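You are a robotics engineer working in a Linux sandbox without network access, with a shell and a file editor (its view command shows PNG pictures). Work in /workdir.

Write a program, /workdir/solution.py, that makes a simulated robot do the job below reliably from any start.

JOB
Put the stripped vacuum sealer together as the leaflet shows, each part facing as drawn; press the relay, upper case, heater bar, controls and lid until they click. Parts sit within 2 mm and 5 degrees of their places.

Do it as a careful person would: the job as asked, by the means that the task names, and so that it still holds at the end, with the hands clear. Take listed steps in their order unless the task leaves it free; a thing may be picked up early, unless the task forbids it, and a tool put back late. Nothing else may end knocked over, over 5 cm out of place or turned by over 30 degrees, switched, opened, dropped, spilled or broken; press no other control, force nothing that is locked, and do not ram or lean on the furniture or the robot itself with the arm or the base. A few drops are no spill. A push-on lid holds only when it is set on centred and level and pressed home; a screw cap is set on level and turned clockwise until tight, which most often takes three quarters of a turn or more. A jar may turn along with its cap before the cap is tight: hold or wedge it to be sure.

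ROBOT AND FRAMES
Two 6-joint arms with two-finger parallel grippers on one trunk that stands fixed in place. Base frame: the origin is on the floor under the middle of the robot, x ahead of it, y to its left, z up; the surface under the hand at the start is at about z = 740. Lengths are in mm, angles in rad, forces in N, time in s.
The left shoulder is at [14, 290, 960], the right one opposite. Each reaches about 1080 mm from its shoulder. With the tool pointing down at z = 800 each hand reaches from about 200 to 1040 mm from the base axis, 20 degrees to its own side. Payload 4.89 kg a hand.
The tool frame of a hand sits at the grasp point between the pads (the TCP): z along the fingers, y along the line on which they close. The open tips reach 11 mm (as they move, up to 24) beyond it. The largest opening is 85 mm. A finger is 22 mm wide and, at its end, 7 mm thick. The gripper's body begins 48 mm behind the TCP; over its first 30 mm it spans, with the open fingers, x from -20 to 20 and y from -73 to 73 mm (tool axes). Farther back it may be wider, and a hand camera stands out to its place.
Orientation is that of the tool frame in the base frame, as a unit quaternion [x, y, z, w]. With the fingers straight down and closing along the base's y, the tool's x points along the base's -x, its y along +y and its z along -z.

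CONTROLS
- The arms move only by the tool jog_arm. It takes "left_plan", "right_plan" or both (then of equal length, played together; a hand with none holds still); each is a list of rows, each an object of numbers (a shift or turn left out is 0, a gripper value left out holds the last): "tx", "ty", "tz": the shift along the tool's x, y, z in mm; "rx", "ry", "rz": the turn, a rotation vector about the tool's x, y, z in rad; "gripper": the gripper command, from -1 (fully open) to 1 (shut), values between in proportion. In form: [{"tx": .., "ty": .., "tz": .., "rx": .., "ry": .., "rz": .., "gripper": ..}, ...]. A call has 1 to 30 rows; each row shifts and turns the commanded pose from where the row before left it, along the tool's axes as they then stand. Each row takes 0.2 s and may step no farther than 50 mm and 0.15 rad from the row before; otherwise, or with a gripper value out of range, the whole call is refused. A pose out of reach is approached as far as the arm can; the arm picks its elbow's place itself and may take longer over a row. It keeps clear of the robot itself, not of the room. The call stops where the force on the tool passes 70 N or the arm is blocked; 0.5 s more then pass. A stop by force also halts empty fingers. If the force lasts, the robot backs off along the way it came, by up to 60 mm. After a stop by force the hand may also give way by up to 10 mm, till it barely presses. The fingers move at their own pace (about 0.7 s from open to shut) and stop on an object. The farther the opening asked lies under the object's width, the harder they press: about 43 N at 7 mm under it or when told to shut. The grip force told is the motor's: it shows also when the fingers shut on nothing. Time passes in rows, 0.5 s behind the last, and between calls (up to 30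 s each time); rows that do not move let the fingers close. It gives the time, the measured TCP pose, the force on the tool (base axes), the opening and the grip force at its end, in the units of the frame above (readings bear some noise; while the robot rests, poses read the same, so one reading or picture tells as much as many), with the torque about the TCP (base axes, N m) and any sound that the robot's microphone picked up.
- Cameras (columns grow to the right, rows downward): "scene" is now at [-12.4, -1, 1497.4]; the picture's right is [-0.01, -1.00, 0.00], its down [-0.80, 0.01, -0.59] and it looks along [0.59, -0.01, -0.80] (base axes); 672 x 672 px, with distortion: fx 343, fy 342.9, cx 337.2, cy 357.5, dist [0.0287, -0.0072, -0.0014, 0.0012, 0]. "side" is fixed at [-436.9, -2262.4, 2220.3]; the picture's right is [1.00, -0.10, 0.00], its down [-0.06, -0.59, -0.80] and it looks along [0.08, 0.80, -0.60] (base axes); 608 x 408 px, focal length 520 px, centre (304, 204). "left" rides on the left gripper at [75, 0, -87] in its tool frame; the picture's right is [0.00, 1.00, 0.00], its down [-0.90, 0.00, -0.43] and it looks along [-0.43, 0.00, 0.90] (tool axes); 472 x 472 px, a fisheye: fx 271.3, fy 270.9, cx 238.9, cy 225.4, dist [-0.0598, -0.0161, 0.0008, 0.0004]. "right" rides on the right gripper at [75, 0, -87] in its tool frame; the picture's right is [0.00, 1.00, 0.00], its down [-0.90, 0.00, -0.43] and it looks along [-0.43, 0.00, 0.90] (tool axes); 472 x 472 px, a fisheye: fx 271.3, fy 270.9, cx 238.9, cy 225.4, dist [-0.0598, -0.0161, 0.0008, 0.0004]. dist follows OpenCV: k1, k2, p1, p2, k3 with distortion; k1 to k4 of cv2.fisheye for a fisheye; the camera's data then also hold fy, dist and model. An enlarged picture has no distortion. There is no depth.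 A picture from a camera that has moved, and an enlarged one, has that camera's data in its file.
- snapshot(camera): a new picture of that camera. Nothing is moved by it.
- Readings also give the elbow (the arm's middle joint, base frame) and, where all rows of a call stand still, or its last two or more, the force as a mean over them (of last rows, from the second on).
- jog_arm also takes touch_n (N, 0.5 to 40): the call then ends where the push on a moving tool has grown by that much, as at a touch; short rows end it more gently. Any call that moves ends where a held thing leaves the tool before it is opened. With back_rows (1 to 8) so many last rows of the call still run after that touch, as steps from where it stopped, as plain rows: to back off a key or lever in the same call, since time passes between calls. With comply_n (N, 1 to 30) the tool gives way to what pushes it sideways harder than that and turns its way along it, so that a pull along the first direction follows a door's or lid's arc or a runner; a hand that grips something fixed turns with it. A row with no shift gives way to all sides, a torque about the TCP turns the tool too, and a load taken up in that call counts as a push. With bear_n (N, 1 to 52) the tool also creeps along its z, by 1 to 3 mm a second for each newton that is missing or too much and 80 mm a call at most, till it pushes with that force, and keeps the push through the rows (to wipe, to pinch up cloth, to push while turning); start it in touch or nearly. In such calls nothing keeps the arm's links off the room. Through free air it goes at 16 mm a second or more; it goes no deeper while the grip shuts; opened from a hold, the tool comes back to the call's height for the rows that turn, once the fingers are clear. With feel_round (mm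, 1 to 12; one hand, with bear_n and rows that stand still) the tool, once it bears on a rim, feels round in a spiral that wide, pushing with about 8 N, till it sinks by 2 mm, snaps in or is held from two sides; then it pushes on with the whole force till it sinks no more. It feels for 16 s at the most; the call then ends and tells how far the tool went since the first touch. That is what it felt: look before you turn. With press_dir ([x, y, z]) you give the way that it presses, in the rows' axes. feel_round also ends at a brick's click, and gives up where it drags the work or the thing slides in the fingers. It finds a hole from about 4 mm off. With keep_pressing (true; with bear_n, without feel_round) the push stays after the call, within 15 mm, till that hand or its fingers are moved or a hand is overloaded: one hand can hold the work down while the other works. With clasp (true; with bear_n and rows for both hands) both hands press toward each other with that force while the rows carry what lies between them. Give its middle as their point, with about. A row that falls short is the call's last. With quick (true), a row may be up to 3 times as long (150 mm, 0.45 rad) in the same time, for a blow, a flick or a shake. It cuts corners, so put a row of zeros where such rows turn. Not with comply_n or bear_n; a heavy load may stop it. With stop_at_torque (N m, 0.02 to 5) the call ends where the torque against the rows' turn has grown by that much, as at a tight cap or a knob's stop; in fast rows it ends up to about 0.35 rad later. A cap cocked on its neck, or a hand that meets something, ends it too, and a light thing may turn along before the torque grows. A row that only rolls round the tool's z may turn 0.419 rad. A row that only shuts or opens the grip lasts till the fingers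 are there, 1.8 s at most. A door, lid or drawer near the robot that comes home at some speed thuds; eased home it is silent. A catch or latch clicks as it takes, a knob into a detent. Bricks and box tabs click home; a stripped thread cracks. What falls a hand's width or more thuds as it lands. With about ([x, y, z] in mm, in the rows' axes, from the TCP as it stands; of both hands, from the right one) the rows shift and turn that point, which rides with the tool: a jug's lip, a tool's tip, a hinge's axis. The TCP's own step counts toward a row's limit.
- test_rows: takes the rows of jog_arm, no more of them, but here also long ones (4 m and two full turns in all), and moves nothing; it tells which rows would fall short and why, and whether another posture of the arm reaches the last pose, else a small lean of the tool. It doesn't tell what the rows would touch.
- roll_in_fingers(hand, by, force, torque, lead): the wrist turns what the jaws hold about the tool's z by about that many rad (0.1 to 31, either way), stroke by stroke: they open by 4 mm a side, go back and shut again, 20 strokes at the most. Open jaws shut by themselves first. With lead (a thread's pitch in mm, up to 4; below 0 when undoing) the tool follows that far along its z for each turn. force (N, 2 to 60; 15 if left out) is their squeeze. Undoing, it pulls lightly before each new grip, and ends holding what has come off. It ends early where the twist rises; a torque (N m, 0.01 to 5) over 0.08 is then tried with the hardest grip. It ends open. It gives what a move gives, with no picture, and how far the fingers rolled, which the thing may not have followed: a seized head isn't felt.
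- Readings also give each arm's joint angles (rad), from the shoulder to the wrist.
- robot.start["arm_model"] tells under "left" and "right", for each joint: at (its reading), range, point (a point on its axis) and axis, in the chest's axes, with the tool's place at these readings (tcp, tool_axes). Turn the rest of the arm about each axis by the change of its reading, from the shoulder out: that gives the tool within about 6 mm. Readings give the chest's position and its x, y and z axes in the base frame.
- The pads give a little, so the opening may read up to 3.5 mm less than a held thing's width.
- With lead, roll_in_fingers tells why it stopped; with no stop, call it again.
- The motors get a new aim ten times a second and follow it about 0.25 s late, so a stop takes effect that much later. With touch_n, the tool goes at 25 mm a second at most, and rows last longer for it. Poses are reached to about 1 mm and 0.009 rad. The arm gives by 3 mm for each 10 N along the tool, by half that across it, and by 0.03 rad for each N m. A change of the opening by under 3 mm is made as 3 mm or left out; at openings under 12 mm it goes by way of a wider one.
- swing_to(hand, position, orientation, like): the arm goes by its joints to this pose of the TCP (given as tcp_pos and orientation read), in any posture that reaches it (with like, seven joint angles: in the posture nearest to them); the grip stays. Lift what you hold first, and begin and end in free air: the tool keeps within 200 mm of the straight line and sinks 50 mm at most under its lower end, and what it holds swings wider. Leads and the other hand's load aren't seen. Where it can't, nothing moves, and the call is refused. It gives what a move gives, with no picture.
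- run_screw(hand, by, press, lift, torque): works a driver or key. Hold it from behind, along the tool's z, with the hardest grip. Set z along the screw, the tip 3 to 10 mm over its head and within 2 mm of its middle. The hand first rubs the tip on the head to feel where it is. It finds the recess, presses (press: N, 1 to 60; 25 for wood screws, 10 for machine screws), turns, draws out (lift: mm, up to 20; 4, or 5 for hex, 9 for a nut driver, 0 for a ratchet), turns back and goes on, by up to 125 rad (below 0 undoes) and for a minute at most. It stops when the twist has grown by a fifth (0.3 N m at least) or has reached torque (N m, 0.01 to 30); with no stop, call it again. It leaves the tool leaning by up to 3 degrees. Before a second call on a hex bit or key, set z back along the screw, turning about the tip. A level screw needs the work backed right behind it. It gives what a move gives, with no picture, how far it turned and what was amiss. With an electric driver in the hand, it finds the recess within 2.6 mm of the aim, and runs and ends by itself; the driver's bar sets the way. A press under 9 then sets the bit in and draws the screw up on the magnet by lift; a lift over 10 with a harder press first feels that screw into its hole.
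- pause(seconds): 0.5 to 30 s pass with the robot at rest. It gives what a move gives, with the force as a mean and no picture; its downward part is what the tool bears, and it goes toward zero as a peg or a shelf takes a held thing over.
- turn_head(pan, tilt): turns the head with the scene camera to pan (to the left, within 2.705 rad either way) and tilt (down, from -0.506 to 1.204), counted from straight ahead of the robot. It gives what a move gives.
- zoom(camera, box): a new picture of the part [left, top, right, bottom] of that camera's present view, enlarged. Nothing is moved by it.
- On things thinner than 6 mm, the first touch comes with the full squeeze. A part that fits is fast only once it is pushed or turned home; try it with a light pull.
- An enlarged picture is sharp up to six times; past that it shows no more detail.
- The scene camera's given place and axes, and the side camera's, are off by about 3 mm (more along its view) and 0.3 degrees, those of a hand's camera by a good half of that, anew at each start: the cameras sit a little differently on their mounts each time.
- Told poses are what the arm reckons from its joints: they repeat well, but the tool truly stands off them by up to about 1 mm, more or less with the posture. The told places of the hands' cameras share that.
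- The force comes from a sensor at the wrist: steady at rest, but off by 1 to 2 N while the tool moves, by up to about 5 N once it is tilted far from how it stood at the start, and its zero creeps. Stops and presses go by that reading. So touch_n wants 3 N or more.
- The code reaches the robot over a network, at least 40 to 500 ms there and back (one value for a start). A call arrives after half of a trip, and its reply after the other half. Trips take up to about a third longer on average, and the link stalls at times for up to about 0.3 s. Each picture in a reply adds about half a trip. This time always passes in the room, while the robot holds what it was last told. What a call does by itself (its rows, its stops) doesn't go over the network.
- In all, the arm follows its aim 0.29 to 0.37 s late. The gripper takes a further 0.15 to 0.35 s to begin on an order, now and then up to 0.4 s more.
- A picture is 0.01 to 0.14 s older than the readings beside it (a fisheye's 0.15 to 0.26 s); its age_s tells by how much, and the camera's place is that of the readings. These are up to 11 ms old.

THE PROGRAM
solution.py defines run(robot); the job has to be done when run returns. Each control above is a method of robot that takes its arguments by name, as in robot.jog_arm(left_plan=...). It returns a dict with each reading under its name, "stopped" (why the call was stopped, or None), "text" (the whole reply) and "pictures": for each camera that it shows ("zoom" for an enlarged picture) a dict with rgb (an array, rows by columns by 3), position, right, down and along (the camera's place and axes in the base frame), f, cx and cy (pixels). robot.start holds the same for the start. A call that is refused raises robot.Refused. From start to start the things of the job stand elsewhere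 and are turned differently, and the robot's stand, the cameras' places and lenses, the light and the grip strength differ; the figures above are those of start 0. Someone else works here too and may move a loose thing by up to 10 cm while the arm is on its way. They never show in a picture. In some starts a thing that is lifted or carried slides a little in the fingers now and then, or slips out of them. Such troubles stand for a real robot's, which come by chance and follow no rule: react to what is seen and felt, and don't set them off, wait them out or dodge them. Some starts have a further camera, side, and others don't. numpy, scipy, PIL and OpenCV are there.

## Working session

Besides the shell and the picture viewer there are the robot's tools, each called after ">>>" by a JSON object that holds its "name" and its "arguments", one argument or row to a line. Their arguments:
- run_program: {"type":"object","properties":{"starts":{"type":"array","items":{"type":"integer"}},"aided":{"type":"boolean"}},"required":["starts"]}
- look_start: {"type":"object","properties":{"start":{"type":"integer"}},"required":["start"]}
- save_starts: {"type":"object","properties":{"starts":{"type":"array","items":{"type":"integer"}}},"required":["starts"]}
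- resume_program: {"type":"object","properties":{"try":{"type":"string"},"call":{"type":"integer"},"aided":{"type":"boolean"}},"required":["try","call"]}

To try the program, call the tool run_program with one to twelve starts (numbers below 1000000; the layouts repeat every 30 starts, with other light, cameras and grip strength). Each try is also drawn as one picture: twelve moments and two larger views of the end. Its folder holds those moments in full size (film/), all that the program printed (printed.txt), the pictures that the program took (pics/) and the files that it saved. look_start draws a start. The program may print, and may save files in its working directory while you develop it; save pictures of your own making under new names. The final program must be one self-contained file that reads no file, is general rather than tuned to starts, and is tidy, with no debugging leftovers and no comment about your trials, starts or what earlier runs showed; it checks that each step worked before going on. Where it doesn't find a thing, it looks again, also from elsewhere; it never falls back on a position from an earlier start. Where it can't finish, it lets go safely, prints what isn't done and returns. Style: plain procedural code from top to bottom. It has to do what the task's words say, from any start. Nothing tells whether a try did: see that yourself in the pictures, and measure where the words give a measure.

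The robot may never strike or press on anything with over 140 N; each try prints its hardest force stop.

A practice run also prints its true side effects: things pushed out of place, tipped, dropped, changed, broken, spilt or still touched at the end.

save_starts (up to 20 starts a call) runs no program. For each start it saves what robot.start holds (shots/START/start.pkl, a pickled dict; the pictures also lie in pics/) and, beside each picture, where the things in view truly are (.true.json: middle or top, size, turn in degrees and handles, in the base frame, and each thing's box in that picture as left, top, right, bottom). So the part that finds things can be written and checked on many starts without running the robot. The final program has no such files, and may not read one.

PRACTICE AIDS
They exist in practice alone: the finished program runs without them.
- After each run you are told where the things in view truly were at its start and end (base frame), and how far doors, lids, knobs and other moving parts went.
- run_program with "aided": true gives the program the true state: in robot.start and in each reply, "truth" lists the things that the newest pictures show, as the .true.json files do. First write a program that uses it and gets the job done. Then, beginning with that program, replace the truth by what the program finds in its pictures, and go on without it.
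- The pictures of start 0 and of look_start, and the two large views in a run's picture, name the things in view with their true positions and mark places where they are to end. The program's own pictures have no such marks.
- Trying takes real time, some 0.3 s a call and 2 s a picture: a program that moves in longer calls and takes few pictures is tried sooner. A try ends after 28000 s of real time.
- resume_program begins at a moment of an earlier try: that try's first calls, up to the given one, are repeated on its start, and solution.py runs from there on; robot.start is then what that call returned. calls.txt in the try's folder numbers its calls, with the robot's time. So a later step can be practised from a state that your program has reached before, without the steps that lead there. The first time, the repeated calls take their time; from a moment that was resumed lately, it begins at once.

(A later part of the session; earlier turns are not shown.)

View /workdir/pics/m.png

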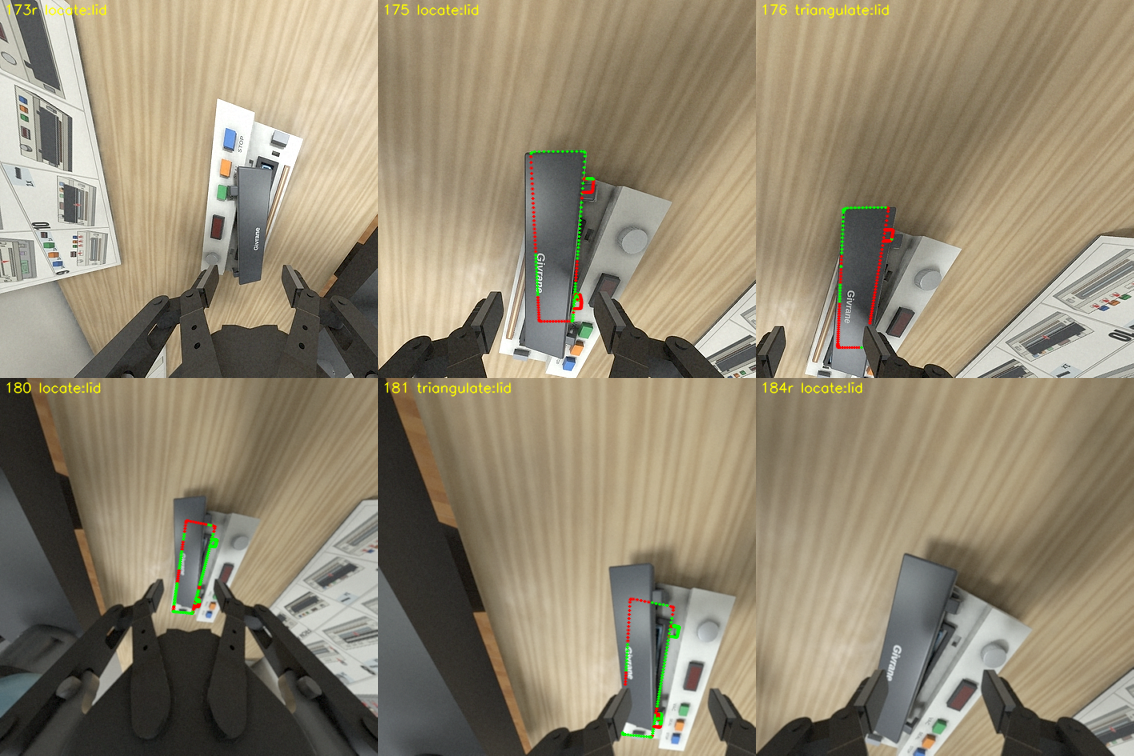

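```bash
cd /workdir; grep -n "== " runs/052_start58/log.txt | head -40; cat dev/hook.py
```

```text
8:== valve (call 20, 622 s real)
65:== pump (call 67, 730 s real)
97:== transformer (call 90, 756 s real)
128:== pipe (call 113, 779 s real)
160:== filter (call 136, 805 s real)
195:== relay (call 162, 831 s real)
264:== board (call 213, 902 s real)
296:== upper case (call 236, 930 s real)
327:== tray (call 262, 1007 s real)
367:== heater (call 295, 1051 s real)
402:== gasket (call 322, 1096 s real)
442:== knob (call 355, 1143 s real)
478:== catch (call 385, 1183 s real)
528:== catch (call 423, 1227 s real)
629:== blue key (call 507, 1347 s real)
655:== orange key (call 526, 1367 s real)
681:== green key (call 545, 1389 s real)
712:== display (call 567, 1413 s real)
741:== lid (call 589, 1441 s real)


# ======== dev instrumentation
import warnings as _w; _w.simplefilter('ignore')
import pickle as _pk, time as _tm, traceback as _tb, sys as _sys
np.set_printoptions(precision=2, suppress=True, linewidth=250)
_L = open('log.txt', 'w', buffering=1); _V = []; _J = {}; _T0 = _tm.time()
def _log(*a): print(*a, file=_L)
def _p(F):
    if F is None: return None
    return '[%.1f %.1f %.1f | %.1f %.1f %.1f]' % (*F[:3, 3], *np.degrees(Rotation.from_matrix(F[:3, :3]).as_euler('xyz')))
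def _wrap(name, after=None, before=None):
    f = globals()[name]
    def g(*a, **k):
        if before: before(*a, **k)
        r = f(*a, **k)
        if after: after(r, *a, **k)
        return r
    globals()[name] = g
_N = [0]
class _Rob:
    def __init__(s, r): s._r = r; s.start = r.start; s.Refused = r.Refused
    def __getattr__(s, n):
        def g(*a, **k):
            _N[0] += 1
            r = getattr(s._r, n)(*a, **k)
            if r.get('truth'): _J['truth'] = r['truth']
            return r
        return g
def _ajog(r, job, hand, rows, **o):
    R = job['read']; F = here(job, hand); y, t = yaw_and_tilt(F)
    txt = [l for l in R['text'].split('\n') if not l.startswith(('left_', 'right_', 't:', 'chest', 'head', 'truth')) and l.strip() and 'joints allow' not in l]
    txt = ['TOUCH' + l[14:18] if 'changed by as much' in l else l for l in txt]
    _log('   #%d t%.0f %s n%d %s -> %s y%.1f t%.1f F%s w%.1f/%.0f %s' % (_N[0], R['t'], hand[0], len(rows), o or '', F[:3, 3].round(1), np.degrees(y), np.degrees(t), R[hand + '_contact_force'], R[hand + '_width'], R[hand + '_gripper_force'], ' | '.join(txt)[:600]))
_wrap('jog', _ajog)
def _who():
    f = _sys._getframe(3)
    return f.f_back.f_code.co_name if f.f_code.co_name in ('study', 'glance') else f.f_code.co_name
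def _aview(v, *a, **k):
    v['id'] = len(_V); v['fits'] = []
    _V.append(dict(id=v['id'], tag=_who() + ':' + _J.get('kind', ''), jpg=cv2.imencode('.png' if v['rgb'].shape[0] < 500 else '.jpg', v['rgb'])[1], frame=v['frame'], f=v['f'], centre=v['centre'], fits=v['fits'], truth=_J.get('truth'), call=_N[0], done=len(_J['job']['done'])))
    if len(a) > 1 and a[1] in SIDE: _V[-1].update(tool=here(a[0], a[1]), width=finger_gap(a[0], a[1]), hand=a[1])
_wrap('look', _aview); _wrap('head_view', _aview)
def _afit(r, views, model, frame, *a):
    nm = ([k for k, m in MODELS.items() if m is model] + ['built' if 'symmetry' in model else 'gasket' if model['size'][0] > 199 else 'hand'])[0]
    f = _sys._getframe(2)
    while f.f_code.co_name in ('<genexpr>', 'g'): f = f.f_back
    who = f.f_code.co_name
    for v in views: v['fits'].append((nm, frame, r[0], r[1], who))
    _log('     best v%d %s %s m%.2f d%s' % (views[0]['id'], who, nm, r[1], _p(pose(carry(r[0], model['middle']) - carry(frame, model['middle']), (r[0] @ inverse(frame))[:3, :3]))))
_wrap('refine', _afit)
def _asight(r, view, sheet, model, *a, **k):
    if _sys._getframe(2).f_code.co_name not in ('survey', 'stray_sightings'): _log('     sightings v%d' % view['id'], ['%.2f' % x for x, _ in r])
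_wrap('sightings', _asight)
_wrap('stray_sightings', lambda r, job, view, sheet, thing, *a: _log('     sightings v%d' % view['id'], ['%.2f' % x for x, _ in r[:6]], r and _p(r[0][1]), [(t['centre'], t['yaw'], t['tilt']) for t in _J.get('truth', []) if thing['kind'] in t['name']]))
def _asurvey(r, job, *a):
    _log(' survey', a[:1], '; '.join('%s %s' % (t['kind'], None if t['pose'] is None else '%s' % middle_of(job, t)[:2].round()) for t in [job['case'], *job['loose']]))
    _V[-1].update(things=[(t['kind'], t['pose']) for t in placed_things(job)], clutter=job['clutter'])
_wrap('survey', _asurvey)
_wrap('build', None, lambda job: _J.update(job=job))
_wrap('calibrate', lambda r, job, hand: _log(' calibrate', hand, r, _p(job['mount'][hand]), job['cast'][hand]))
_wrap('locate', lambda r, job, hand, thing, *a: _log('  located', thing['kind'], _p(thing['pose']), middle_of(job, thing)))
_wrap('best_plan', lambda r, *a: _log('  plan', *{k: (round(float(v), 1) if isinstance(v, float) else v) for k, v in r.items() if k != 'hold'}.values()))
_wrap('take', lambda r, job, *a: _log('  held', _p(job['load']['held']), 'vs plan', _p(job['load']['held'] @ r['hold'])))
_wrap('put_down', lambda r, job, seat, *a: _log('  put down'))
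_wrap('still_to_go', lambda r, job, seat: _sys._getframe(2).f_code.co_name in ('insert', 'sink') and _J.get('stg') != _N[0] and (_J.update(stg=_N[0]) or _log('      to go %.1f' % r, 'off', (inverse(job['case']['pose']) @ gripped(job))[:2, 3] - seat['place'][:2])))
_wrap('triangulate', lambda r, job, hand, thing, first, sheet, frames: (_V[-1].update(expected=frames[0], found=[(0, r)], first=first['id'], case=job['case']['pose']), _log('  triangulated', _p(r), carry(r, MODELS[thing['kind']]['middle']))))
_wrap('all_in_place', lambda r, job: _log('  HITCH? all in place', r))
_wrap('make_room', lambda r, job, thing, *a: _log('  no push'))
_wrap('believe', lambda r, job, thing, *a: _log('  believe', _p(thing['pose'])))
_wrap('borne', lambda r, *a: _log('     borne %.1f' % r))
_wrap('press', lambda r, *a: _log('  proud %.1f' % r))
_wrap('corner_cuts', lambda r, *a: r > 0 and _J.get('cut') != round(r, 2) and (_J.update(cut=round(r, 2)) or _log('     cuts %.2f' % r)))
def _bpart(job, seat):
    _J['kind'] = seat['kind']; _log('== %s (call %d, %.0f s real)' % (seat['kind'], _N[0], _tm.time() - _T0))
    _J.setdefault('states', {})[_N[0]] = _pk.dumps({k: v for k, v in job.items() if k not in ('robot', 'read', 'built')})
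_wrap('fit_part', None, _bpart)
_hinit = Hitch.__init__
Hitch.__init__ = lambda s, m: (_log(' HITCH', m), _hinit(s, m))[1]
_run = run
def run(robot):
    try:
        _run(_Rob(robot))
    except Exception:
        _log(_tb.format_exc()); print(_tb.format_exc()[-400:])
    _log('end %.0f s real, %d calls, %d views' % (_tm.time() - _T0, _N[0], len(_V)))
    _pk.dump(dict(views=_V, states=_J.get('states')), open('log.pkl', 'wb'))
```

```bash
cd /workdir; cat src/g_seat.py
```

```text
# ---------------------------------------------------------------- fitting parts
# A seat: the part, where its foot is at home in the lower case's frame, how far it goes in, and whether it clicks.

SEATS = [dict(kind=kind, place=place, depth=depth, clicks=clicks) for kind, place, depth, clicks in [
    ('valve', (90, 40, 6), 6, False), ('pump', (0, 40, 6), 6, False), ('transformer', (-94, 40, 6), 6, False),
    ('pipe', (60, 40, 33), 8, False),
    ('filter', (100, -25, 6), 6, False), ('relay', (48, -25, 6), 6, True), ('board', (-52, -25, 11), 8, False),
    ('upper case', (0, 0, 20), 8, True),
    ('tray', (0, -21, 34), 8, False), ('heater', (0, -55, 34), 8, True),
    ('gasket', (0, -21, 38), 10, False),
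    ('knob', (-97, 42, 62), 10, True), ('catch', (-129, -30, 34), 8, True), ('catch', (129, -30, 34), 8, True),
    ('blue key', (102, 42, 57), 5, True), ('orange key', (67, 42, 57), 5, True), ('green key', (32, 42, 57), 5, True),
    ('display', (-30, 42, 56.5), 5.5, True),
    ('lid', (0, -30.4, 35.6), 6.4, True),
]]
BLUNT = {'tray': 3, 'gasket': 1.2}  # how far short of the recess's end their own end is dipped in
COVERS = ('upper case', 'lid')
TOPS = {'pump': [(30, 0, 35)], 'upper case': [(0, -2, DECK)], 'tray': [(-82, 0, 14), (82, 0, 14)],
        'gasket': [(-90, 0, 12), (90, 0, 12)]}
PRESS = 34
LOOKOUTS = np.array([(x, y, 0) for x in (200, -80) for y in (-300, 250)])  # from the middle of the case


def build(job):
    """The shape of the sealer as far as it is put together."""
    pieces = SHAPES['lower case']
    for seat in sorted(job['done'], key=SEATS.index):
        if seat['kind'] == 'upper case':
            pieces = [block(0, 0, 280, 132, 0, 20, 'dark')]
        pieces = pieces + [moved(piece, seat['place']) for piece in SHAPES[seat['kind']]]
    job['built'] = dict(shape(pieces), symmetry=1)


def sight_case(job):
    """Look at the case from near by, which also shows how far off the head's camera is. Gives the hand and its view."""
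    case = job['case']
    seen = middle_of(job, case)
    hand = overlook(job, seen, heading(case['pose'][:3, 1]))
    view = locate(job, hand, case, 28)
    off = (seen - middle_of(job, case))[:2]
    if not job['case_sighted'] and np.linalg.norm(job['slant'] + off) < 28:
        job['slant'] = job['slant'] + off
        for thing in placed_things(job, case):
            thing['pose'] = pose((*-off, 0)) @ thing['pose']
    job['case_sighted'] = True
    return hand, view


def new_thing(kind):
    return dict(kind=kind, pose=None, first=[], last=None, strayed=False, fell=False, handled=False)


def all_in_place(job):
    """See whether the parts that lie loose in their seats are still there; those that are not count as lost."""
    hand, view = sight_case(job)
    others, gone = [fingers(job, hand), (job['built'], job['case']['pose'])], []
    usual = refit_case(job, [view], others[:1], 1)
    for seat in job['done']:
        model, home = MODELS[seat['kind']], homes(job, seat)[-1]
        if (not seat['clicks'] and len(edges_in(view, model, home, others)[0]) > 20
                and fit([view], model, home, 3 * (0.5,) + 3 * (0.005,), (0.6, 0.4), others)[1] < 0.5 * usual):
            gone.append(seat)
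            job['loose'].append(dict(new_thing(seat['kind']), last=home[:3, 3], fell=True, handled=True))
    job.update(done=[seat for seat in job['done'] if seat not in gone], disturbed=False)
    build(job)
    return not gone


def refit_case(job, views, others, reach):
    """Draw the case's pose onto the views; gives the share of its edges that they bear out."""
    frame, merit = refine(views, job['built'], job['case']['pose'], (reach, reach, 0, 0, 0, reach ** 2 / 600), others)
    job['case']['pose'] = flat(*frame[:2, 3], TABLE, heading(frame[:3, 0]))
    return merit


def refit_load(job, views):
    """See whether the held part has slid in the fingers; the freer a slide is, the better it has to fit."""
    load = job['load']
    tool, pitch = here(job, load['hand']), 5 / load['model']['size'].max()
    fits = [refine(views, load['model'], gripped(job), (x, 0.3, z, 0.002, turn, 0.003), [fingers(job, load['hand'])],
                   tool[:3, :3]) for x, z, turn in ((0.3, 0.3, 0.002), (0.3, 8, pitch), (6, 8, pitch))]
    best = np.argmax(np.array([merit for _, merit in fits]) - (0, 0.12, 0.22))
    if fits[best][1] < 0.35 and not load['thing']['strayed']:
        load['thing']['strayed'] = True
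        raise Hitch(f'the {load["thing"]["kind"]} has slid in the fingers')
    if best:
        load['held'] = inverse(tool) @ fits[best][0]


def seated_tool(job, seat):
    """The tool pose that puts the held part at home, turned the way that suits the arm."""
    load, now = job['load'], aimed(job, job['load']['hand'])
    return min((home @ inverse(load['held']) for home in homes(job, seat)), key=lambda tool: unease(
        job, load['hand'], tool) + 1.5 * np.linalg.norm(spin_of(tool @ inverse(now))))


def still_to_go(job, seat):
    """How far the held part is above its seat."""
    return gripped(job)[2, 3] - TABLE - seat['place'][2]


def line_up(job, seat):
    """Look at the part and its seat together, more widely too if little of the case shows, and bring the one
    straight over the other."""
    load = job['load']
    hand, model = load['hand'], load['model']
    views = study(job, hand, model, raised(gripped(job), -seat['depth'] / 2), 14)
    refit_load(job, views)
    if seat['kind'] != 'upper case':
        others = [fingers(job, hand), (model, gripped(job))]
        if len(edges_in(views[0], job['built'], job['case']['pose'], others)[0]) < 80:
            views.append(look(job, hand, box_corners(model, gripped(job)), 60))
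        refit_case(job, views, others, 1.8)
    tool, foot = raised(seated_tool(job, seat), still_to_go(job, seat)), load['held'][:3, 3]
    for _ in range(3):
        trim(job, hand, tool, foot)
        if np.abs(carry(tool - here(job, hand), foot)[:2]).max() < 0.6:
            break


def bring_over(job, seat):
    """Carry the held part over the case, make sure that the case is there, and lower the part to near its seat."""
    load = job['load']
    hand, model = load['hand'], load['model']
    aside = -110 * job['case']['pose'][:3, 1] * (seat['kind'] == 'upper case')
    tool = seated_tool(job, seat)
    travel(job, hand, flight(job, hand, pose(aside) @ tool, [tool]), settle=True)
    view = look(job, hand, carry(job['case']['pose'], [seat['place']]), 110)
    if refit_case(job, [view], [fingers(job, hand), (model, gripped(job))], 4) < 0.35:
        lose(job, job['case'], 'is not where it was seen')
    tool = seated_tool(job, seat)
    if aside.any():
        travel(job, hand, [raised(tool, still_to_go(job, seat))])
    travel(job, hand, [raised(tool, seat['depth'] + 5)], pace=3, settle=True, touch_n=6)


def sink(job, seat, force):
    shift(job, job['load']['hand'], -UP * (still_to_go(job, seat) + 6 + force / 2), pace=1, touch_n=force)
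    return still_to_go(job, seat)


def tuck_in(job, seat):
    """For a long part without lead-in: dip one end into the recess, feel for its sides, slide to its end and lower
    the rest. If the recess's end does not push back, feel more widely."""
    load = job['load']
    hand, tool, foot, dip = load['hand'], seated_tool(job, seat), load['held'][:3, 3], 0.05
    rise, short = dip * load['model']['size'][0] / 2, -BLUNT[seat['kind']]
    for sweep in (1.6, 2.6, 3.2):
        steps = [(short, 0, 7 + rise, dip), *((short, aside, 1 + rise, dip) for aside in (0, sweep, -sweep, 0)),
                 (2.6, 0, 1 + rise, dip), (2.6, 0, rise / 2, dip / 2), (2.2, 0, 0.5, 0)]
        frames = [tool @ nudge(np.eye(4), foot, np.array([x, y, -up, 0, -pitch, 0])) for x, y, up, pitch in steps]
        if move(job, hand, frames, pace=0.6, touch_n=15) or job['read'][hand + '_contact_force'] @ tool[:3, 0] < -1:
            return


def insert(job, seat):
    """Lower the held part into its seat, press it home once it has entered, and let go."""
    hand, clicks, entered = job['load']['hand'], job['clicks'], seat['depth'] - 2
    bring_over(job, seat)
    for attempt in range(4):
        line_up(job, seat)
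        if seat['kind'] in BLUNT:
            tuck_in(job, seat)
        left = sink(job, seat, 10)
        if left > entered and attempt:
            jog(job, hand, [{}] * 3, bear_n=12, feel_round=3)
            left = still_to_go(job, seat)
        elif entered < left < entered + 1:
            left = sink(job, seat, 16)
        if left < entered and job['clicks'] == clicks and (seat['clicks'] or left > 0.8):
            left = sink(job, seat, PRESS if seat['clicks'] else 20)
        if left < (entered if attempt else 2.9) or job['clicks'] > clicks:
            release(job, 3.5 if seat['kind'] == 'lid' else 8)
            travel(job, hand, [raised(aimed(job, hand), 25)])
            return
        travel(job, hand, [raised(aimed(job, hand), seat['depth'] + 5 - left)], pace=4, settle=True)
    raise Hitch(f'the {seat["kind"]} did not go into its seat')


def press(job, hand, seat, top):
    """Push on a point of a part in its seat with the shut fingertips; gives how far it stands proud."""
    point = carry(job['case']['pose'], np.add(seat['place'], top))
    tool = grasp_pose(point, yaw_and_tilt(aimed(job, hand))[0], 0, 0)
    travel(job, hand, [raised(tool, 20)])
    grip(job, hand, 0)
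    travel(job, hand, [raised(tool, 11)], settle=True)
    move(job, hand, [raised(tool, -20 if seat['clicks'] else -8)], pace=1, touch_n=40 if seat['clicks'] else 8)
    proud = here(job, hand)[2, 3] - tool[2, 3]
    travel(job, hand, [raised(tool, 20)])
    return proud


def prove(job, hand, thing, seat, clicks):
    """Make sure that a part is home: by its click, or by feeling its height if it makes none."""
    if job['clicks'] > clicks:
        return
    model = MODELS[seat['kind']]
    heights = [press(job, hand, seat, top) for top in TOPS.get(seat['kind'], [(0, 0, model['size'][2])])]
    level = max(np.abs(heights)) < 2
    if job['clicks'] > clicks or (level and not seat['clicks']):
        return
    thing['fell'] = True
    if min(heights) < -4:
        lose(job, thing, 'is not in its seat')
    home = min(homes(job, seat), key=lambda frame: np.linalg.norm(spin_of(frame @ inverse(thing['pose']))))
    thing['pose'] = raised(home, max(np.mean(heights), 0))
    thing.update(strayed=True, known=True)
    raise Hitch(f'the {thing["kind"]} is not home')


def search_again(job, thing):
    """Search for a lost part: by turns with the head's camera, and with a hand's where the head's may not see it."""
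    corners = box_corners(job['built'], job['case']['pose'])
    spots = [thing['last'], (corners[:, 0].max(), corners[:, 1].mean()), corners.mean(0), *(corners.mean(0) + LOOKOUTS)]
    while thing['pose'] is None and job['case']['pose'] is not None and job['searches'] < 2 * len(spots):
        number, by_hand = divmod(job['searches'], 2)
        job['searches'] += 1
        if not by_hand:
            survey(job, 'aside' if number % 2 else 'high', thing)
        elif spots[number] is not None:
            spot = np.r_[spots[number][:2], TABLE]
            hand = overlook(job, spot + 50 * UP, QUARTER)
            thing['pose'] = pose(spot) @ resting(MODELS[thing['kind']])
            believe(job, thing, glance(job, hand, thing, 150, True)[-1])
            map_clutter(job)


def recover(job, thing, seat):
    """After a hitch: get clear, find again what is lost, and put down what is held."""
    for hand in SIDE:
        if not job['parked'].get(hand):
            shift(job, hand, UP * max(TABLE + 150 - here(job, hand)[2, 3], 0))
    if job['load'] and finger_gap(job, job['load']['hand']) < job['load']['width'] - 1.5:
        thing.update(last=gripped(job)[:3, 3], fell=True)
        job.update(load=None, shunned=[], refuted=[])
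    for place in ('high', 'aside', 'high'):
        if job['case']['pose'] is None:
            survey(job, place)
    if job['case']['pose'] is None:
        return
    if job['load']:
        put_down(job, seat)
    elif thing['pose'] is None:
        thing['strayed'] = True
        search_again(job, thing)


def fit_part(job, seat):
    """Fetch, stand up and fit one part, starting afresh after each hitch; tells whether the job can go on."""
    thing = max((thing for thing in job['loose'] if thing['kind'] == seat['kind']),
                key=lambda thing: thing['pose'] is not None)
    job.update(shunned=[], refuted=[], searches=0, grips=0, detour=40)
    hitched = False
    for _ in range(24):
        try:
            if hitched or thing['pose'] is None or job['case']['pose'] is None:
                hitched = False
                recover(job, thing, seat)
            if thing['pose'] is None or job['case']['pose'] is None:
                return False
            if not job['case_sighted']:
                sight_case(job)
            if seat['kind'] in COVERS and job['disturbed'] and not perched(job, thing) and not all_in_place(job):
                return True
            plan = take(job, thing, seat)
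            if plan['purpose'] != 'seat':
                put_down(job, seat, plan['purpose'] == 'turn')
                job['detour'] += 30 * (plan['purpose'] == 'fetch')
                continue
            clicks = job['clicks']
            insert(job, seat)
            prove(job, plan['hand'], thing, seat, clicks)
            job['loose'] = [other for other in job['loose'] if other is not thing]
            job['done'].append(seat)
            build(job)
            return True
        except (Hitch, job['robot'].Refused) as hitch:
            print(f'{hitch}; trying again')
            job['disturbed'] = hitched = True
    return False


def begin(job):
    """Get the arms out of the way, check the cameras and find the parts."""
    build(job)
    job['robot'].turn_head(pan=0, tilt=0.9)
    for hand in SIDE:
        park(job, hand, 'high')
        calibrate(job, hand)
    job['lens']['scene'] = job['robot'].snapshot(camera='scene')['pictures']['scene']
    survey(job)


def finish(job):
    """Put down what is still held and take the hands clear."""
    for _ in range(4):
        try:
            if job['load']:
                put_down(job, to_do(job)[0])
            for hand in SIDE:
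                park(job, hand, 'aside')
            return
        except (Hitch, job['robot'].Refused) as hitch:
            print(f'{hitch}; trying again')


def to_do(job):
    return [seat for seat in SEATS if seat not in job['done']]


def run(robot):
    job = dict(robot=robot, read=dict(robot.start), mount={}, cast={}, lens={}, parked={}, clicks=0, load=None,
               slant=np.zeros(2), clutter=np.zeros((1, 1)), done=[], refuted=[], shunned=[], disturbed=False,
               case=new_thing('lower case'), case_sighted=False, loose=[new_thing(seat['kind']) for seat in SEATS])
    job['aim'] = {hand: here(job, hand)[:3, :3] for hand in SIDE}
    try:
        begin(job)
        for _ in range(len(SEATS) + 6):
            if not to_do(job) or not fit_part(job, to_do(job)[0]):
                break
    except Exception as trouble:
        print(f'Giving up: {trouble}')
    finish(job)
    missing = ', '.join(seat['kind'] for seat in to_do(job))
    print(f'Not fitted: {missing}' if missing else 'The sealer is put together.')
```

```bash
cd /workdir; sed -n 455,482p runs/052_start58/log.txt | cut -c1-420; grep -n "clicks" src/d_hand.py src/f_pick.py; ls runs/052_start58; sed -n 372,390p runs/052_start58/calls.txt | cut -c1-400
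```

```text
  held [0.9 -0.1 27.9 | -180.0 0.1 0.2] vs plan [0.9 -0.1 -0.0 | 0.0 0.1 0.2]
   #369 t699 r n13  -> [640.8  96.9 851.7] y12.5 t-0.4 F[-0.6, -0.5, 0.4] w23.6/34 
     best v91 refit_case built m0.77 d[0.2 0.2 0.0 | -0.0 -0.0 0.1]
   #371 t702 r n5 {'touch_n': 6} -> [640.9  96.6 845.4] y12.5 t-0.4 F[-0.2, -0.5, 0.9] w23.6/34 
     best v92 refit_load knob m0.51 d[-0.0 0.0 0.1 | 0.0 0.1 0.0]
     best v92 refit_load knob m0.55 d[-0.4 -0.0 0.4 | -0.1 1.1 -0.1]
     best v92 refit_load knob m0.66 d[-1.1 -0.1 1.2 | 0.8 -4.2 0.0]
     best v92 refit_case built m0.69 d[0.1 0.1 0.0 | 0.0 -0.0 0.1]
   #374 t704 r n1  -> [640.9  96.5 845.3] y13.0 t-0.4 F[-0.1, -0.5, 1.0] w23.6/34 
      to go 15.4 off [0.16 0.49]
   #375 t709 r n27 {'touch_n': 10} -> [640.4  96.4 832.2] y13.0 t-0.4 F[-0.2, -0.3, 2.6] w23.6/34 TOUCH 21 
      to go 2.3 off [ 0.25 -0.01]
   #376 t715 r n26 {'touch_n': 34} -> [641.4  96.4 826.9] y13.0 t-0.4 F[-0.6, -0.1, 3.7] w23.6/33 TOUCH 25 
      to go -3.0 off [0.27 0.99]
   #377 t716 r n1  -> [640.3  96.6 826.3] y13.0 t-0.3 F[-0.4, -0.3, 1.4] w32.3/0 
   #378 t717 r n1  -> [640.3  96.4 851.3] y13.0 t-0.4 F[-0.5, 0.2, 1.0] w32.3/0 
   #379 t718 r n1  -> [639.2  96.4 860.2] y13.0 t-0.4 F[-0.4, -0.2, 0.6] w32.3/0 
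   #380 t720 r n1  -> [639.3  96.3 860. ] y13.0 t-0.3 F[-0.2, -0.1, 0.4] w0.0/27 
   #381 t722 r n3  -> [640.4  96.6 850.6] y13.0 t-0.3 F[-0.4, -0.7, 0.7] w0.0/27 
   #383 t729 r n31 {'touch_n': 40} -> [640.8  96.7 840.2] y13.0 t-0.5 F[-8.5, -4.3, 39.7] w0.0/28 
   #384 t730 r n1  -> [639.6  96.1 840.9] y13.0 t-0.4 F[0.7, 0.6, 3.3] w0.0/28 
   #385 t732 r n1  -> [639.   96.2 858.6] y13.0 t-0.3 F[-0.6, 0.6, 0.0] w0.0/26 
  proud 0.2
== catch (call 385, 1183 s real)
  plan 29.6 right 24.0 38.0 turn
   #387 t738 r n24  -> [ 494.7 -252.3  811.2] y149.9 t0.3 F[-0.7, -0.2, 1.0] w69.9/0 
     sightings v94 ['0.53', '0.50', '0.49', '0.33', '0.29', '0.20']
     best v95 locate catch m0.54 d[-0.0 -0.1 -0.0 | -0.0 0.0 0.4]
src/d_hand.py:138:        job['clicks'] += any(line.startswith('heard') and ('snap' in line or 'click' in line)
calls.txt
film
film.png
log.pkl
log.txt
pics
printed.txt
solution.py
372 702.4 s zoom
373 703.0 s zoom
374 704.4 s jog_arm
375 709.2 s jog_arm
376 714.9 s jog_arm
377 716.3 s jog_arm
378 717.4 s jog_arm
379 718.4 s jog_arm
380 720.0 s jog_arm
381 721.5 s jog_arm
382 728.4 s jog_arm
383 729.4 s jog_arm
384 730.4 s jog_arm
385 731.5 s jog_arm
386 731.8 s test_rows
387 738.2 s jog_arm
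388 738.4 s zoom
389 739.1 s zoom
390 739.8 s test_rows
```

```bash
cd /workdir; sed -n 120,160p src/d_hand.py; cat runs/052_start58/printed.txt | tail -30 | cut -c1-300
```

```text
def finger_gap(job, hand):
    return job['read'][hand + '_width']


def borne(job, hand):
    """The weight on the resting hand."""
    return -job['robot'].pause(seconds=1.5)[hand + '_contact_force'][2]


def raised(frame, by):
    return flat(0, 0, by) @ frame


def jog(job, hand, rows, **options):
    """Play the rows; tells why they were stopped, if they were."""
    for first in range(0, len(rows), 30):
        reply = job['robot'].jog_arm(**{hand + '_plan': rows[first:first + 30]}, **options)
        job['read'].update(reply)
        job['clicks'] += any(line.startswith('heard') and ('snap' in line or 'click' in line)
                             for line in reply['text'].splitlines())
        if reply['stopped']:
            return reply['stopped']
    return None


def finger_row(opening):
    return dict(gripper=float(np.clip(1 - opening / 42.5, -1, 1)))


def grip(job, hand, opening):
    jog(job, hand, [finger_row(opening)])


def move(job, hand, frames, opening=None, pace=45, settle=False, **options):
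    rows = rows_through(hand, aimed(job, hand), frames, pace, 0.13)
    if opening is not None:
        rows[0].update(finger_row(opening))
    stopped = jog(job, hand, rows + [{}] * (2 * settle), **options)
    if not stopped:
        job['aim'][hand] = frames[-1][:3, :3]
    return stopped
the right hand was stopped on its way; trying again
The sealer is put together.
```

View /workdir/runs/052_start58/film.png

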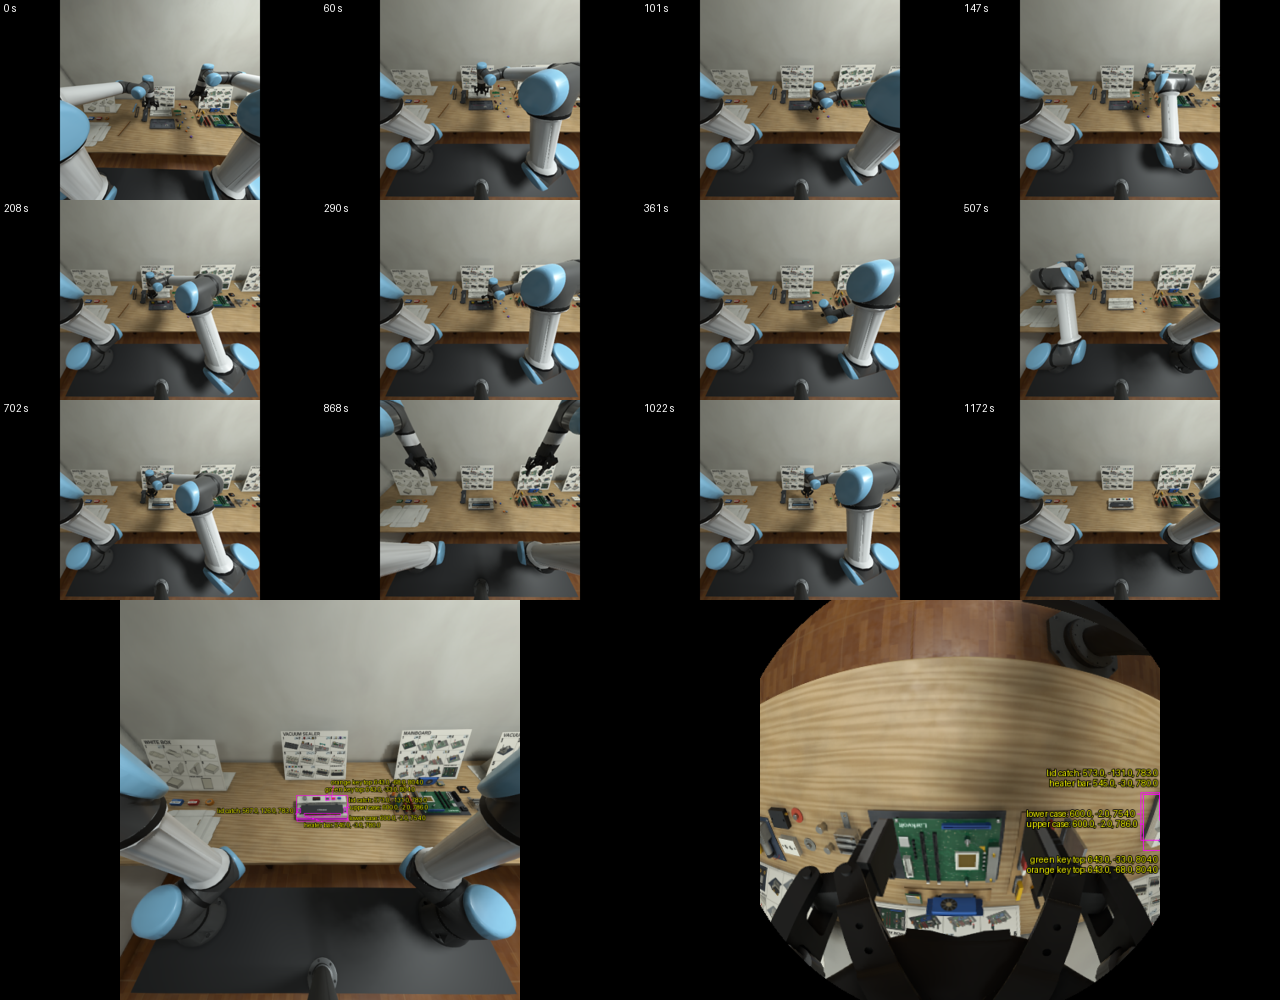

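```bash
cd /workdir; cat src/c_find.py
```

```text
# ---------------------------------------------------------------- searching pictures for parts
# A colour is log(red / green) and log(green / blue), their tolerance, and its range of log brightness beside the wood.

COLOURS = {
    'wood': (0.165, 0.295, 0.05, -1.0, 0.6), 'lit wood': (0.165, 0.295, 0.05, -0.3, 0.6),
    'white': (0.01, 0.035, 0.06, -0.2, 1.2),
    'grey': (-0.02, -0.04, 0.05, -0.7, 0.4), 'metal': (0.01, 0.04, 0.055, -0.7, 0.6),
    'dark': (-0.03, -0.04, 0.065, -1.3, -0.3), 'black': (0.01, -0.01, 0.08, -3.0, -0.7),
    'cream': (0.07, 0.16, 0.045, -0.4, 0.8), 'brown': (0.37, 0.47, 0.1, -1.2, 0.0),
    'red': (0.95, 0.12, 0.25, -1.5, 0.2), 'wine': (0.75, 0.1, 0.3, -2.5, -0.5),
    'orange': (0.6, 0.88, 0.2, -1.2, 0.4), 'yellow': (0.2, 1.3, 0.28, -1.3, 0.4),
    'green': (-0.75, 0.52, 0.25, -1.5, 0.3), 'teal': (-0.65, 0.02, 0.17, -0.9, 0.5),
    'sky': (-0.27, -0.17, 0.09, -0.7, 0.6), 'blue': (-0.6, -0.65, 0.22, -1.2, 0.3),
    'purple': (0.3, -0.6, 0.18, -1.2, 0.4),
}
TABLE = 740.0
WAYS = 8
CHANNELS = {name: WAYS + n for n, name in enumerate(COLOURS)}


def tones(rgb):
    red, green, blue = np.log(np.moveaxis(rgb, -1, 0).astype(np.float32) + 4)
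    return np.stack([red - green, green - blue, (red + green + blue) / 3], -1)


def colour_cast(rgb, cast=(0, 0), reaches=(0.18, 0.12, 0.08)):
    """The tint of the camera and the light, from the table's colour in a picture."""
    chroma = tones(cv2.blur(rgb, (3, 3)))[::3, ::3, :2].reshape(-1, 2) - COLOURS['wood'][:2]
    for reach in reaches:
        near = np.linalg.norm(chroma - cast, axis=1) < reach
        cast = np.median(chroma[near], 0) if near.mean() > 0.1 else cast
    return cast


def chart(view, cast, shrink):
    """A smaller copy of a view with maps of its edges, by direction, and of each colour."""
    shrink = max(shrink, 1)
    image, rgb = (cv2.resize(view[k].astype(np.float32), None, fx=1 / shrink, fy=1 / shrink,
                             interpolation=cv2.INTER_AREA) for k in ('image', 'rgb'))
    across, down = (cv2.Sobel(image, cv2.CV_32F, a, 1 - a) / 4 for a in (1, 0))
    whole = (across ** 2 + down ** 2).sum(-1) + 1e-6
    clear = whole / (whole + (2.5 * np.percentile(whole, 40) ** 0.5 + view['grain']) ** 2)
    maps = []
    for angle in np.arange(WAYS) * np.pi / WAYS:
        share = ((float(np.cos(angle)) * across + float(np.sin(angle)) * down) ** 2).sum(-1) / whole
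        maps.append(cv2.dilate(clear * share ** 3, np.ones((3, 3), np.uint8)))
    tone = tones(cv2.GaussianBlur(rgb, (0, 0), 0.6))
    glare = np.clip((rgb.max(-1) - 238) / 70, 0, 0.2)
    light = None
    for first, second, tolerance, darkest, brightest in COLOURS.values():
        hue = np.array([first + cast[0], second + cast[1]], np.float32)
        way = unit(hue)
        bleached = np.clip((hue - tone[..., :2]) @ way, 0, np.minimum(glare, hue @ way))
        off = ((tone[..., :2] - hue + bleached[..., None] * way) ** 2).sum(-1) / tolerance ** 2
        if light is None:
            wood = (off < 2).astype(np.float32) + 1e-4
            light = tone[..., 2] - cv2.blur(wood * tone[..., 2], (151, 151)) / cv2.blur(wood, (151, 151))
        off += (light - np.clip(light, darkest, brightest)) ** 2 / 0.2 ** 2
        maps.append(1 / (1 + (off / 4) ** 2))
    return dict(frame=view['frame'], f=view['f'] / shrink, centre=(view['centre'] + 0.5) / shrink - 0.5,
                image=image, maps=np.pad(np.array(maps, np.float32), ((0, 0), (1, 1), (1, 1))))


def edge_ways(sheet, points, ways):
    """The edge maps in which edges through the points show."""
    along = project(sheet, points + ways) - project(sheet, points)
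    return np.round(np.arctan2(along[:, 0], -along[:, 1]) * WAYS / np.pi).astype(int) % WAYS


def unexplained(sheet, known):
    """A chart with less of what the known (model, frame) pairs account for: their edges and their colours."""
    maps, expected = sheet['maps'].copy(), np.zeros(sheet['maps'].shape[1:], np.uint8)
    solids = [(carry(frame, solid['corners']), solid['colour']) for model, frame in known for solid in model['solids']]
    for corners, colour in sorted(solids, key=lambda solid: solid[0][:, 2].max()):
        outline = cv2.convexHull(project(sheet, corners).astype(np.int32) + 1)
        cv2.fillConvexPoly(expected, outline, CHANNELS.get(colour, 0))
    maps[CHANNELS['wood'] + 1:] *= 1 - 0.6 * np.take_along_axis(maps, expected[None], 0) * (expected > 0)
    kept = np.ones_like(maps[:WAYS])
    for model, frame in known:
        seen, points, _, _ = edges_in(sheet, model, frame)
        ways = model['ways'][seen] @ frame[:3, :3].T
        strokes = np.round(project(sheet, points[:, None] + ways[:, None] * [[-2], [2]]) + 1).astype(np.int32)
        channels, wide = edge_ways(sheet, points, ways), int(4 / pixel_size(sheet, frame[:3, 3]).clip(0.5)) + 2
        for way in range(WAYS):
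            cv2.polylines(kept[way], strokes[(channels - way + 1) % WAYS < 3], False, 0.45, wide)
    maps[:WAYS] *= kept
    return dict(sheet, maps=maps)


def stencil(model, frame, eye, others=()):
    """What an eye should see of a model: its edge points, coloured points on it, and points just beside it."""
    seen = in_sight(model, frame, eye, others)
    seen = seen[np.linspace(0, len(seen) - 1, min(len(seen), 90)).astype(int)]
    local = carry(inverse(frame), eye)
    aims = model['middle'] + SCATTER[:320, ::2] * (model['size'] + 14 + 0.1 * model['size'][:2].min())
    rays = unit(aims - local)
    reach = strike(model, local[None], rays)
    channels = np.array([CHANNELS.get(solid['colour'], 0) for solid in model['solids']])[reach.argmin(1)]
    on, beside = np.isfinite(reach.min(1)) & (channels > 0), np.isinf(strike(model, local[None], rays, 2.5).min(1))
    for other, place in others:
        free = ~hidden(other, place, carry(frame, aims), eye)
        on, beside = on & free, beside & free
    on, beside = np.flatnonzero(on)[:70], np.flatnonzero(beside)[:30]
    return dict(seen=seen, on=local + rays[on] * reach[on].min(1, keepdims=True), channels=channels[on],
                beside=aims[beside])


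def likeness(sheet, model, frame, marks, shifts):
    """How like the model a chart looks at each shift of its pose: in edges, and in colours on it and round it."""
    seen, channels = marks['seen'], marks['channels']
    if not len(seen) or not len(channels):
        return np.zeros((2, len(shifts)))
    edge = carry(frame, model['points'][seen])
    ways = edge_ways(sheet, edge + shifts.mean(0), model['ways'][seen] @ frame[:3, :3].T)
    points = np.vstack([edge, carry(frame, marks['on']), carry(frame, marks['beside'])])
    local = (carry(inverse(sheet['frame']), points).T[:, :, None].astype(np.float32)
             + (shifts @ sheet['frame'][:3, :3]).T[:, None].astype(np.float32))
    _, rows, columns = sheet['maps'].shape
    x, y = (np.clip(local[k] / local[2] * np.float32(sheet['f']) + np.float32(sheet['centre'][k] + 1.5), 0,
                    size - 1).astype(np.int32) for k, size in enumerate((columns, rows)))
    cells = np.split(y * columns + x, np.cumsum([len(seen), len(channels)]))
    maps = sheet['maps'].reshape(len(sheet['maps']), -1)
    counts = np.bincount(channels)
    edges = np.average(maps[ways[:, None], cells[0]], 0, model['weight'][seen])
    colours = np.average(maps[channels[:, None], cells[1]], 0, counts[channels] ** -0.3)
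    apart = (maps[CHANNELS['wood']][cells[2]] + 1 - maps[np.flatnonzero(counts)[:, None, None], cells[2]].max(0)).sum(0)
    return np.array([edges, colours * (0.2 + 0.4 * (apart + 1) / (len(cells[2]) + 0.5))])


def search(sheet, model, rest, places, step, others=()):
    """The likeliest poses of a model that rests as given, turned any way, with its middle over one of the places."""
    if not len(places):
        return []
    eye, found = sheet['frame'][:3, 3], []
    span = 2 * np.pi / (model['symmetry'] if rest[2, 2] > 0.9 else 1)
    count = int(np.ceil(span * np.linalg.norm(np.abs(rest[:2, :3]) @ model['size']) / 2 / min(1.3 * step, 8)))
    cells = (places[:, :2] - places[:, :2].min(0)) // 220 @ (1, 100)
    for cell in np.unique(cells):
        spots = places[cells == cell]
        middle = spots.mean(0)
        for n in range(count):
            frame = flat(*middle, span * n / count) @ rest
            if n % max(int(count * 0.4 / span), 1) == 0:
                marks = stencil(model, frame, eye, others)
            scores = likeness(sheet, model, frame, marks, spots - middle).prod(0)
            for _ in range(3):
                best = scores.argmax()
                found.append((scores[best], pose(spots[best] - middle) @ frame))
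                scores[np.abs(spots - spots[best]).max(1) < 2.5 * step] = 0
    found.sort(key=lambda entry: -entry[0])
    kept = []
    for score, frame in found[:300]:
        if score > 0.5 * found[0][0] and not any(alike(model, frame, other, 2.5 * step) for _, other in kept):
            kept.append((score, frame))
    return kept


def twins(model):
    """The turns that leave a model looking as it did."""
    return [flat(0, 0, 0, 2 * np.pi * n / model['symmetry']) for n in range(model['symmetry'])]


def alike(model, frame, other, within_mm):
    corners = model['middle'] + model['size'] * np.array([(1, 1, 1), (-1, -1, 1), (1, -1, -1)]) / 2
    return any(np.linalg.norm(carry(frame @ twin, corners) - carry(other, corners), axis=1).max() < within_mm
               for twin in twins(model))


def resting(model, turn=(0, 0, 0)):
    """The pose of a turned model that lies on the level z = 0 with its middle over the origin."""
    frame = pose(axes=spin(turn))
    return pose([*-carry(frame, model['middle'])[:2], -carry(frame, model['corners'])[:, 2].min()]) @ frame


def levelled(model, frame):
    """The pose turned about the model's middle till its nearest side is level."""
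    top = frame[:3, np.abs(frame[2, :3]).argmax()]
    top = top * np.sign(top[2])
    turn = unit(np.cross(top, UP)) * np.arccos(min(top[2], 1))
    return nudge(frame, carry(frame, model['middle']), np.r_[0, 0, 0, turn])


def sightings(view, sheet, model, rests, places, step, others=(), most=6, play=1e-4):
    """Search, fit the best finds and rate them: (rating, pose), the best first. With a play of 1, their height and
    lean are fitted too. Of two poses that both fit, the one that explains more edges wins."""
    rough, found, eye = [], [], view['frame'][:3, 3]
    for _, frame in sorted((find for rest in rests for find in search(sheet, model, rest, places, step, others)),
                           key=lambda entry: -entry[0]):
        if len(rough) < most and sum(np.linalg.norm(carry(frame - other, model['middle'])) < 30 for other in rough) < 8:
            rough.append(frame)
    for frame in rough:
        frame, merit = fit([view], model, frame, (5, 5, 5 * play, 0.15 * play, 0.15 * play, 0.2), step * np.array(
            [0.6, 0.5, 0.35, 0.25, 0.15, 0.08, 0.05]), others)
        edges, colours = likeness(sheet, model, frame, stencil(model, frame, eye, others), np.zeros((1, 3)))[:, 0]
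        found.append((min(merit, 1.3 * edges) * colours, model['weight'][in_sight(model, frame, eye)].sum(), frame))
    richest = max((edges for _, edges, _ in found), default=1)
    return sorted(((rating * (edges / richest) ** 0.2, frame) for rating, edges, frame in found),
                  key=lambda entry: -entry[0])


def corner_cuts(view, model, frame, way):
    """Seen from straight above, how much more is cut off a block's corners at one end than at the other."""
    axes = np.array([way, np.cross(UP, way)])
    corners = box_corners(model, frame)
    half = np.ptp(corners @ axes.T, axis=0) / 2
    steps = np.stack(np.meshgrid(*(np.arange(-h - 3, h + 3, 0.1) for h in half)), -1)
    middle = np.r_[corners.mean(0)[:2], corners[:, 2].max() - 1]
    chroma = sample(tones(cv2.GaussianBlur(view['rgb'], (0, 0), 1.2))[..., :2], project(view, middle + steps @ axes))
    beyond = (np.abs(steps) - half).max(-1)
    own, table = (np.linalg.norm(chroma - np.median(chroma[zone], 0), axis=-1) for zone in (beyond < -1, beyond > 1.5))
    inside = cv2.morphologyEx(((own < table) & (beyond < 1.5)).astype(np.uint8), cv2.MORPH_OPEN, np.ones((5, 5)))
    reach = (steps[inside > 0] @ np.array([(1, 0), (1, 1), (1, -1), (-1, 0), (-1, 1), (-1, -1)]).T).max(0, initial=0)
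    return reach @ (2, -1, -1, -2, 1, 1)


def foot_found(view, model, frame):
    """A plain block fills the same room in several poses; only its foot is chamfered. Gives the pose in the view."""
    poses = [frame @ nudge(np.eye(4), model['middle'], np.r_[0, 0, 0, turn.as_rotvec()])
             for turn in Rotation.create_group('O')
             if np.abs(np.abs(turn.apply(model['size'])) - model['size']).max() < 1]
    lying = [(corner_cuts(view, model, other, -other[:3, 2]), other) for other in poses if abs(other[2, 2]) < 0.5]
    standing = [(0.8, other) for other in poses if other[2, 2] > 0.5]
    return max(standing + lying, key=lambda entry: entry[0])[1]


def grid(low, high, step, z):
    x, y = np.meshgrid(np.arange(low[0], high[0] + step / 2, step), np.arange(low[1], high[1] + step / 2, step))
    return np.column_stack([x.ravel(), y.ravel(), np.full(x.size, z)])


def likely_places(sheet, model, places):
    """Those places that have enough of the model's colours about them."""
    width = np.sort(model['size'])[1]
    side = int(1.5 * width / pixel_size(sheet, places.mean(0))) | 1
    colours = sheet['maps'][[CHANNELS[c] for c in {solid['colour'] for solid in model['solids']} if c]].max(0)
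    share = look_up(cv2.blur(colours, (side, side)), project(sheet, places + model['middle'] * (0, 0, 1)) + 1)
    return places[share > np.clip(0.5 * share.max(), 0.06, 0.4 if width > 100 else 0.15)]


def mosaic(tiles):
    """One picture out of enlarged pictures that a camera took from one place."""
    f = tiles[0]['f']
    corners = np.array([(np.array([[0.5], [len(t['rgb']) - 1]]) - (t['cx'], t['cy'])) * f / t['f'] for t in tiles])
    low, high = corners[:, 0].min(0), corners[:, 1].max(0)
    size = tuple(int(n) for n in high - low)
    canvas = np.zeros(size[::-1] + (3,), np.uint8)
    for tile in tiles:
        scale = f / tile['f']
        warp = np.column_stack([np.eye(2) * scale, (0.5 - np.array([tile['cx'], tile['cy']])) * scale - low])
        cv2.warpAffine(tile['rgb'], warp, size, canvas, borderMode=cv2.BORDER_TRANSPARENT)
    return dict(tiles[0], rgb=canvas, cx=0.5 - low[0], cy=0.5 - low[1])
```

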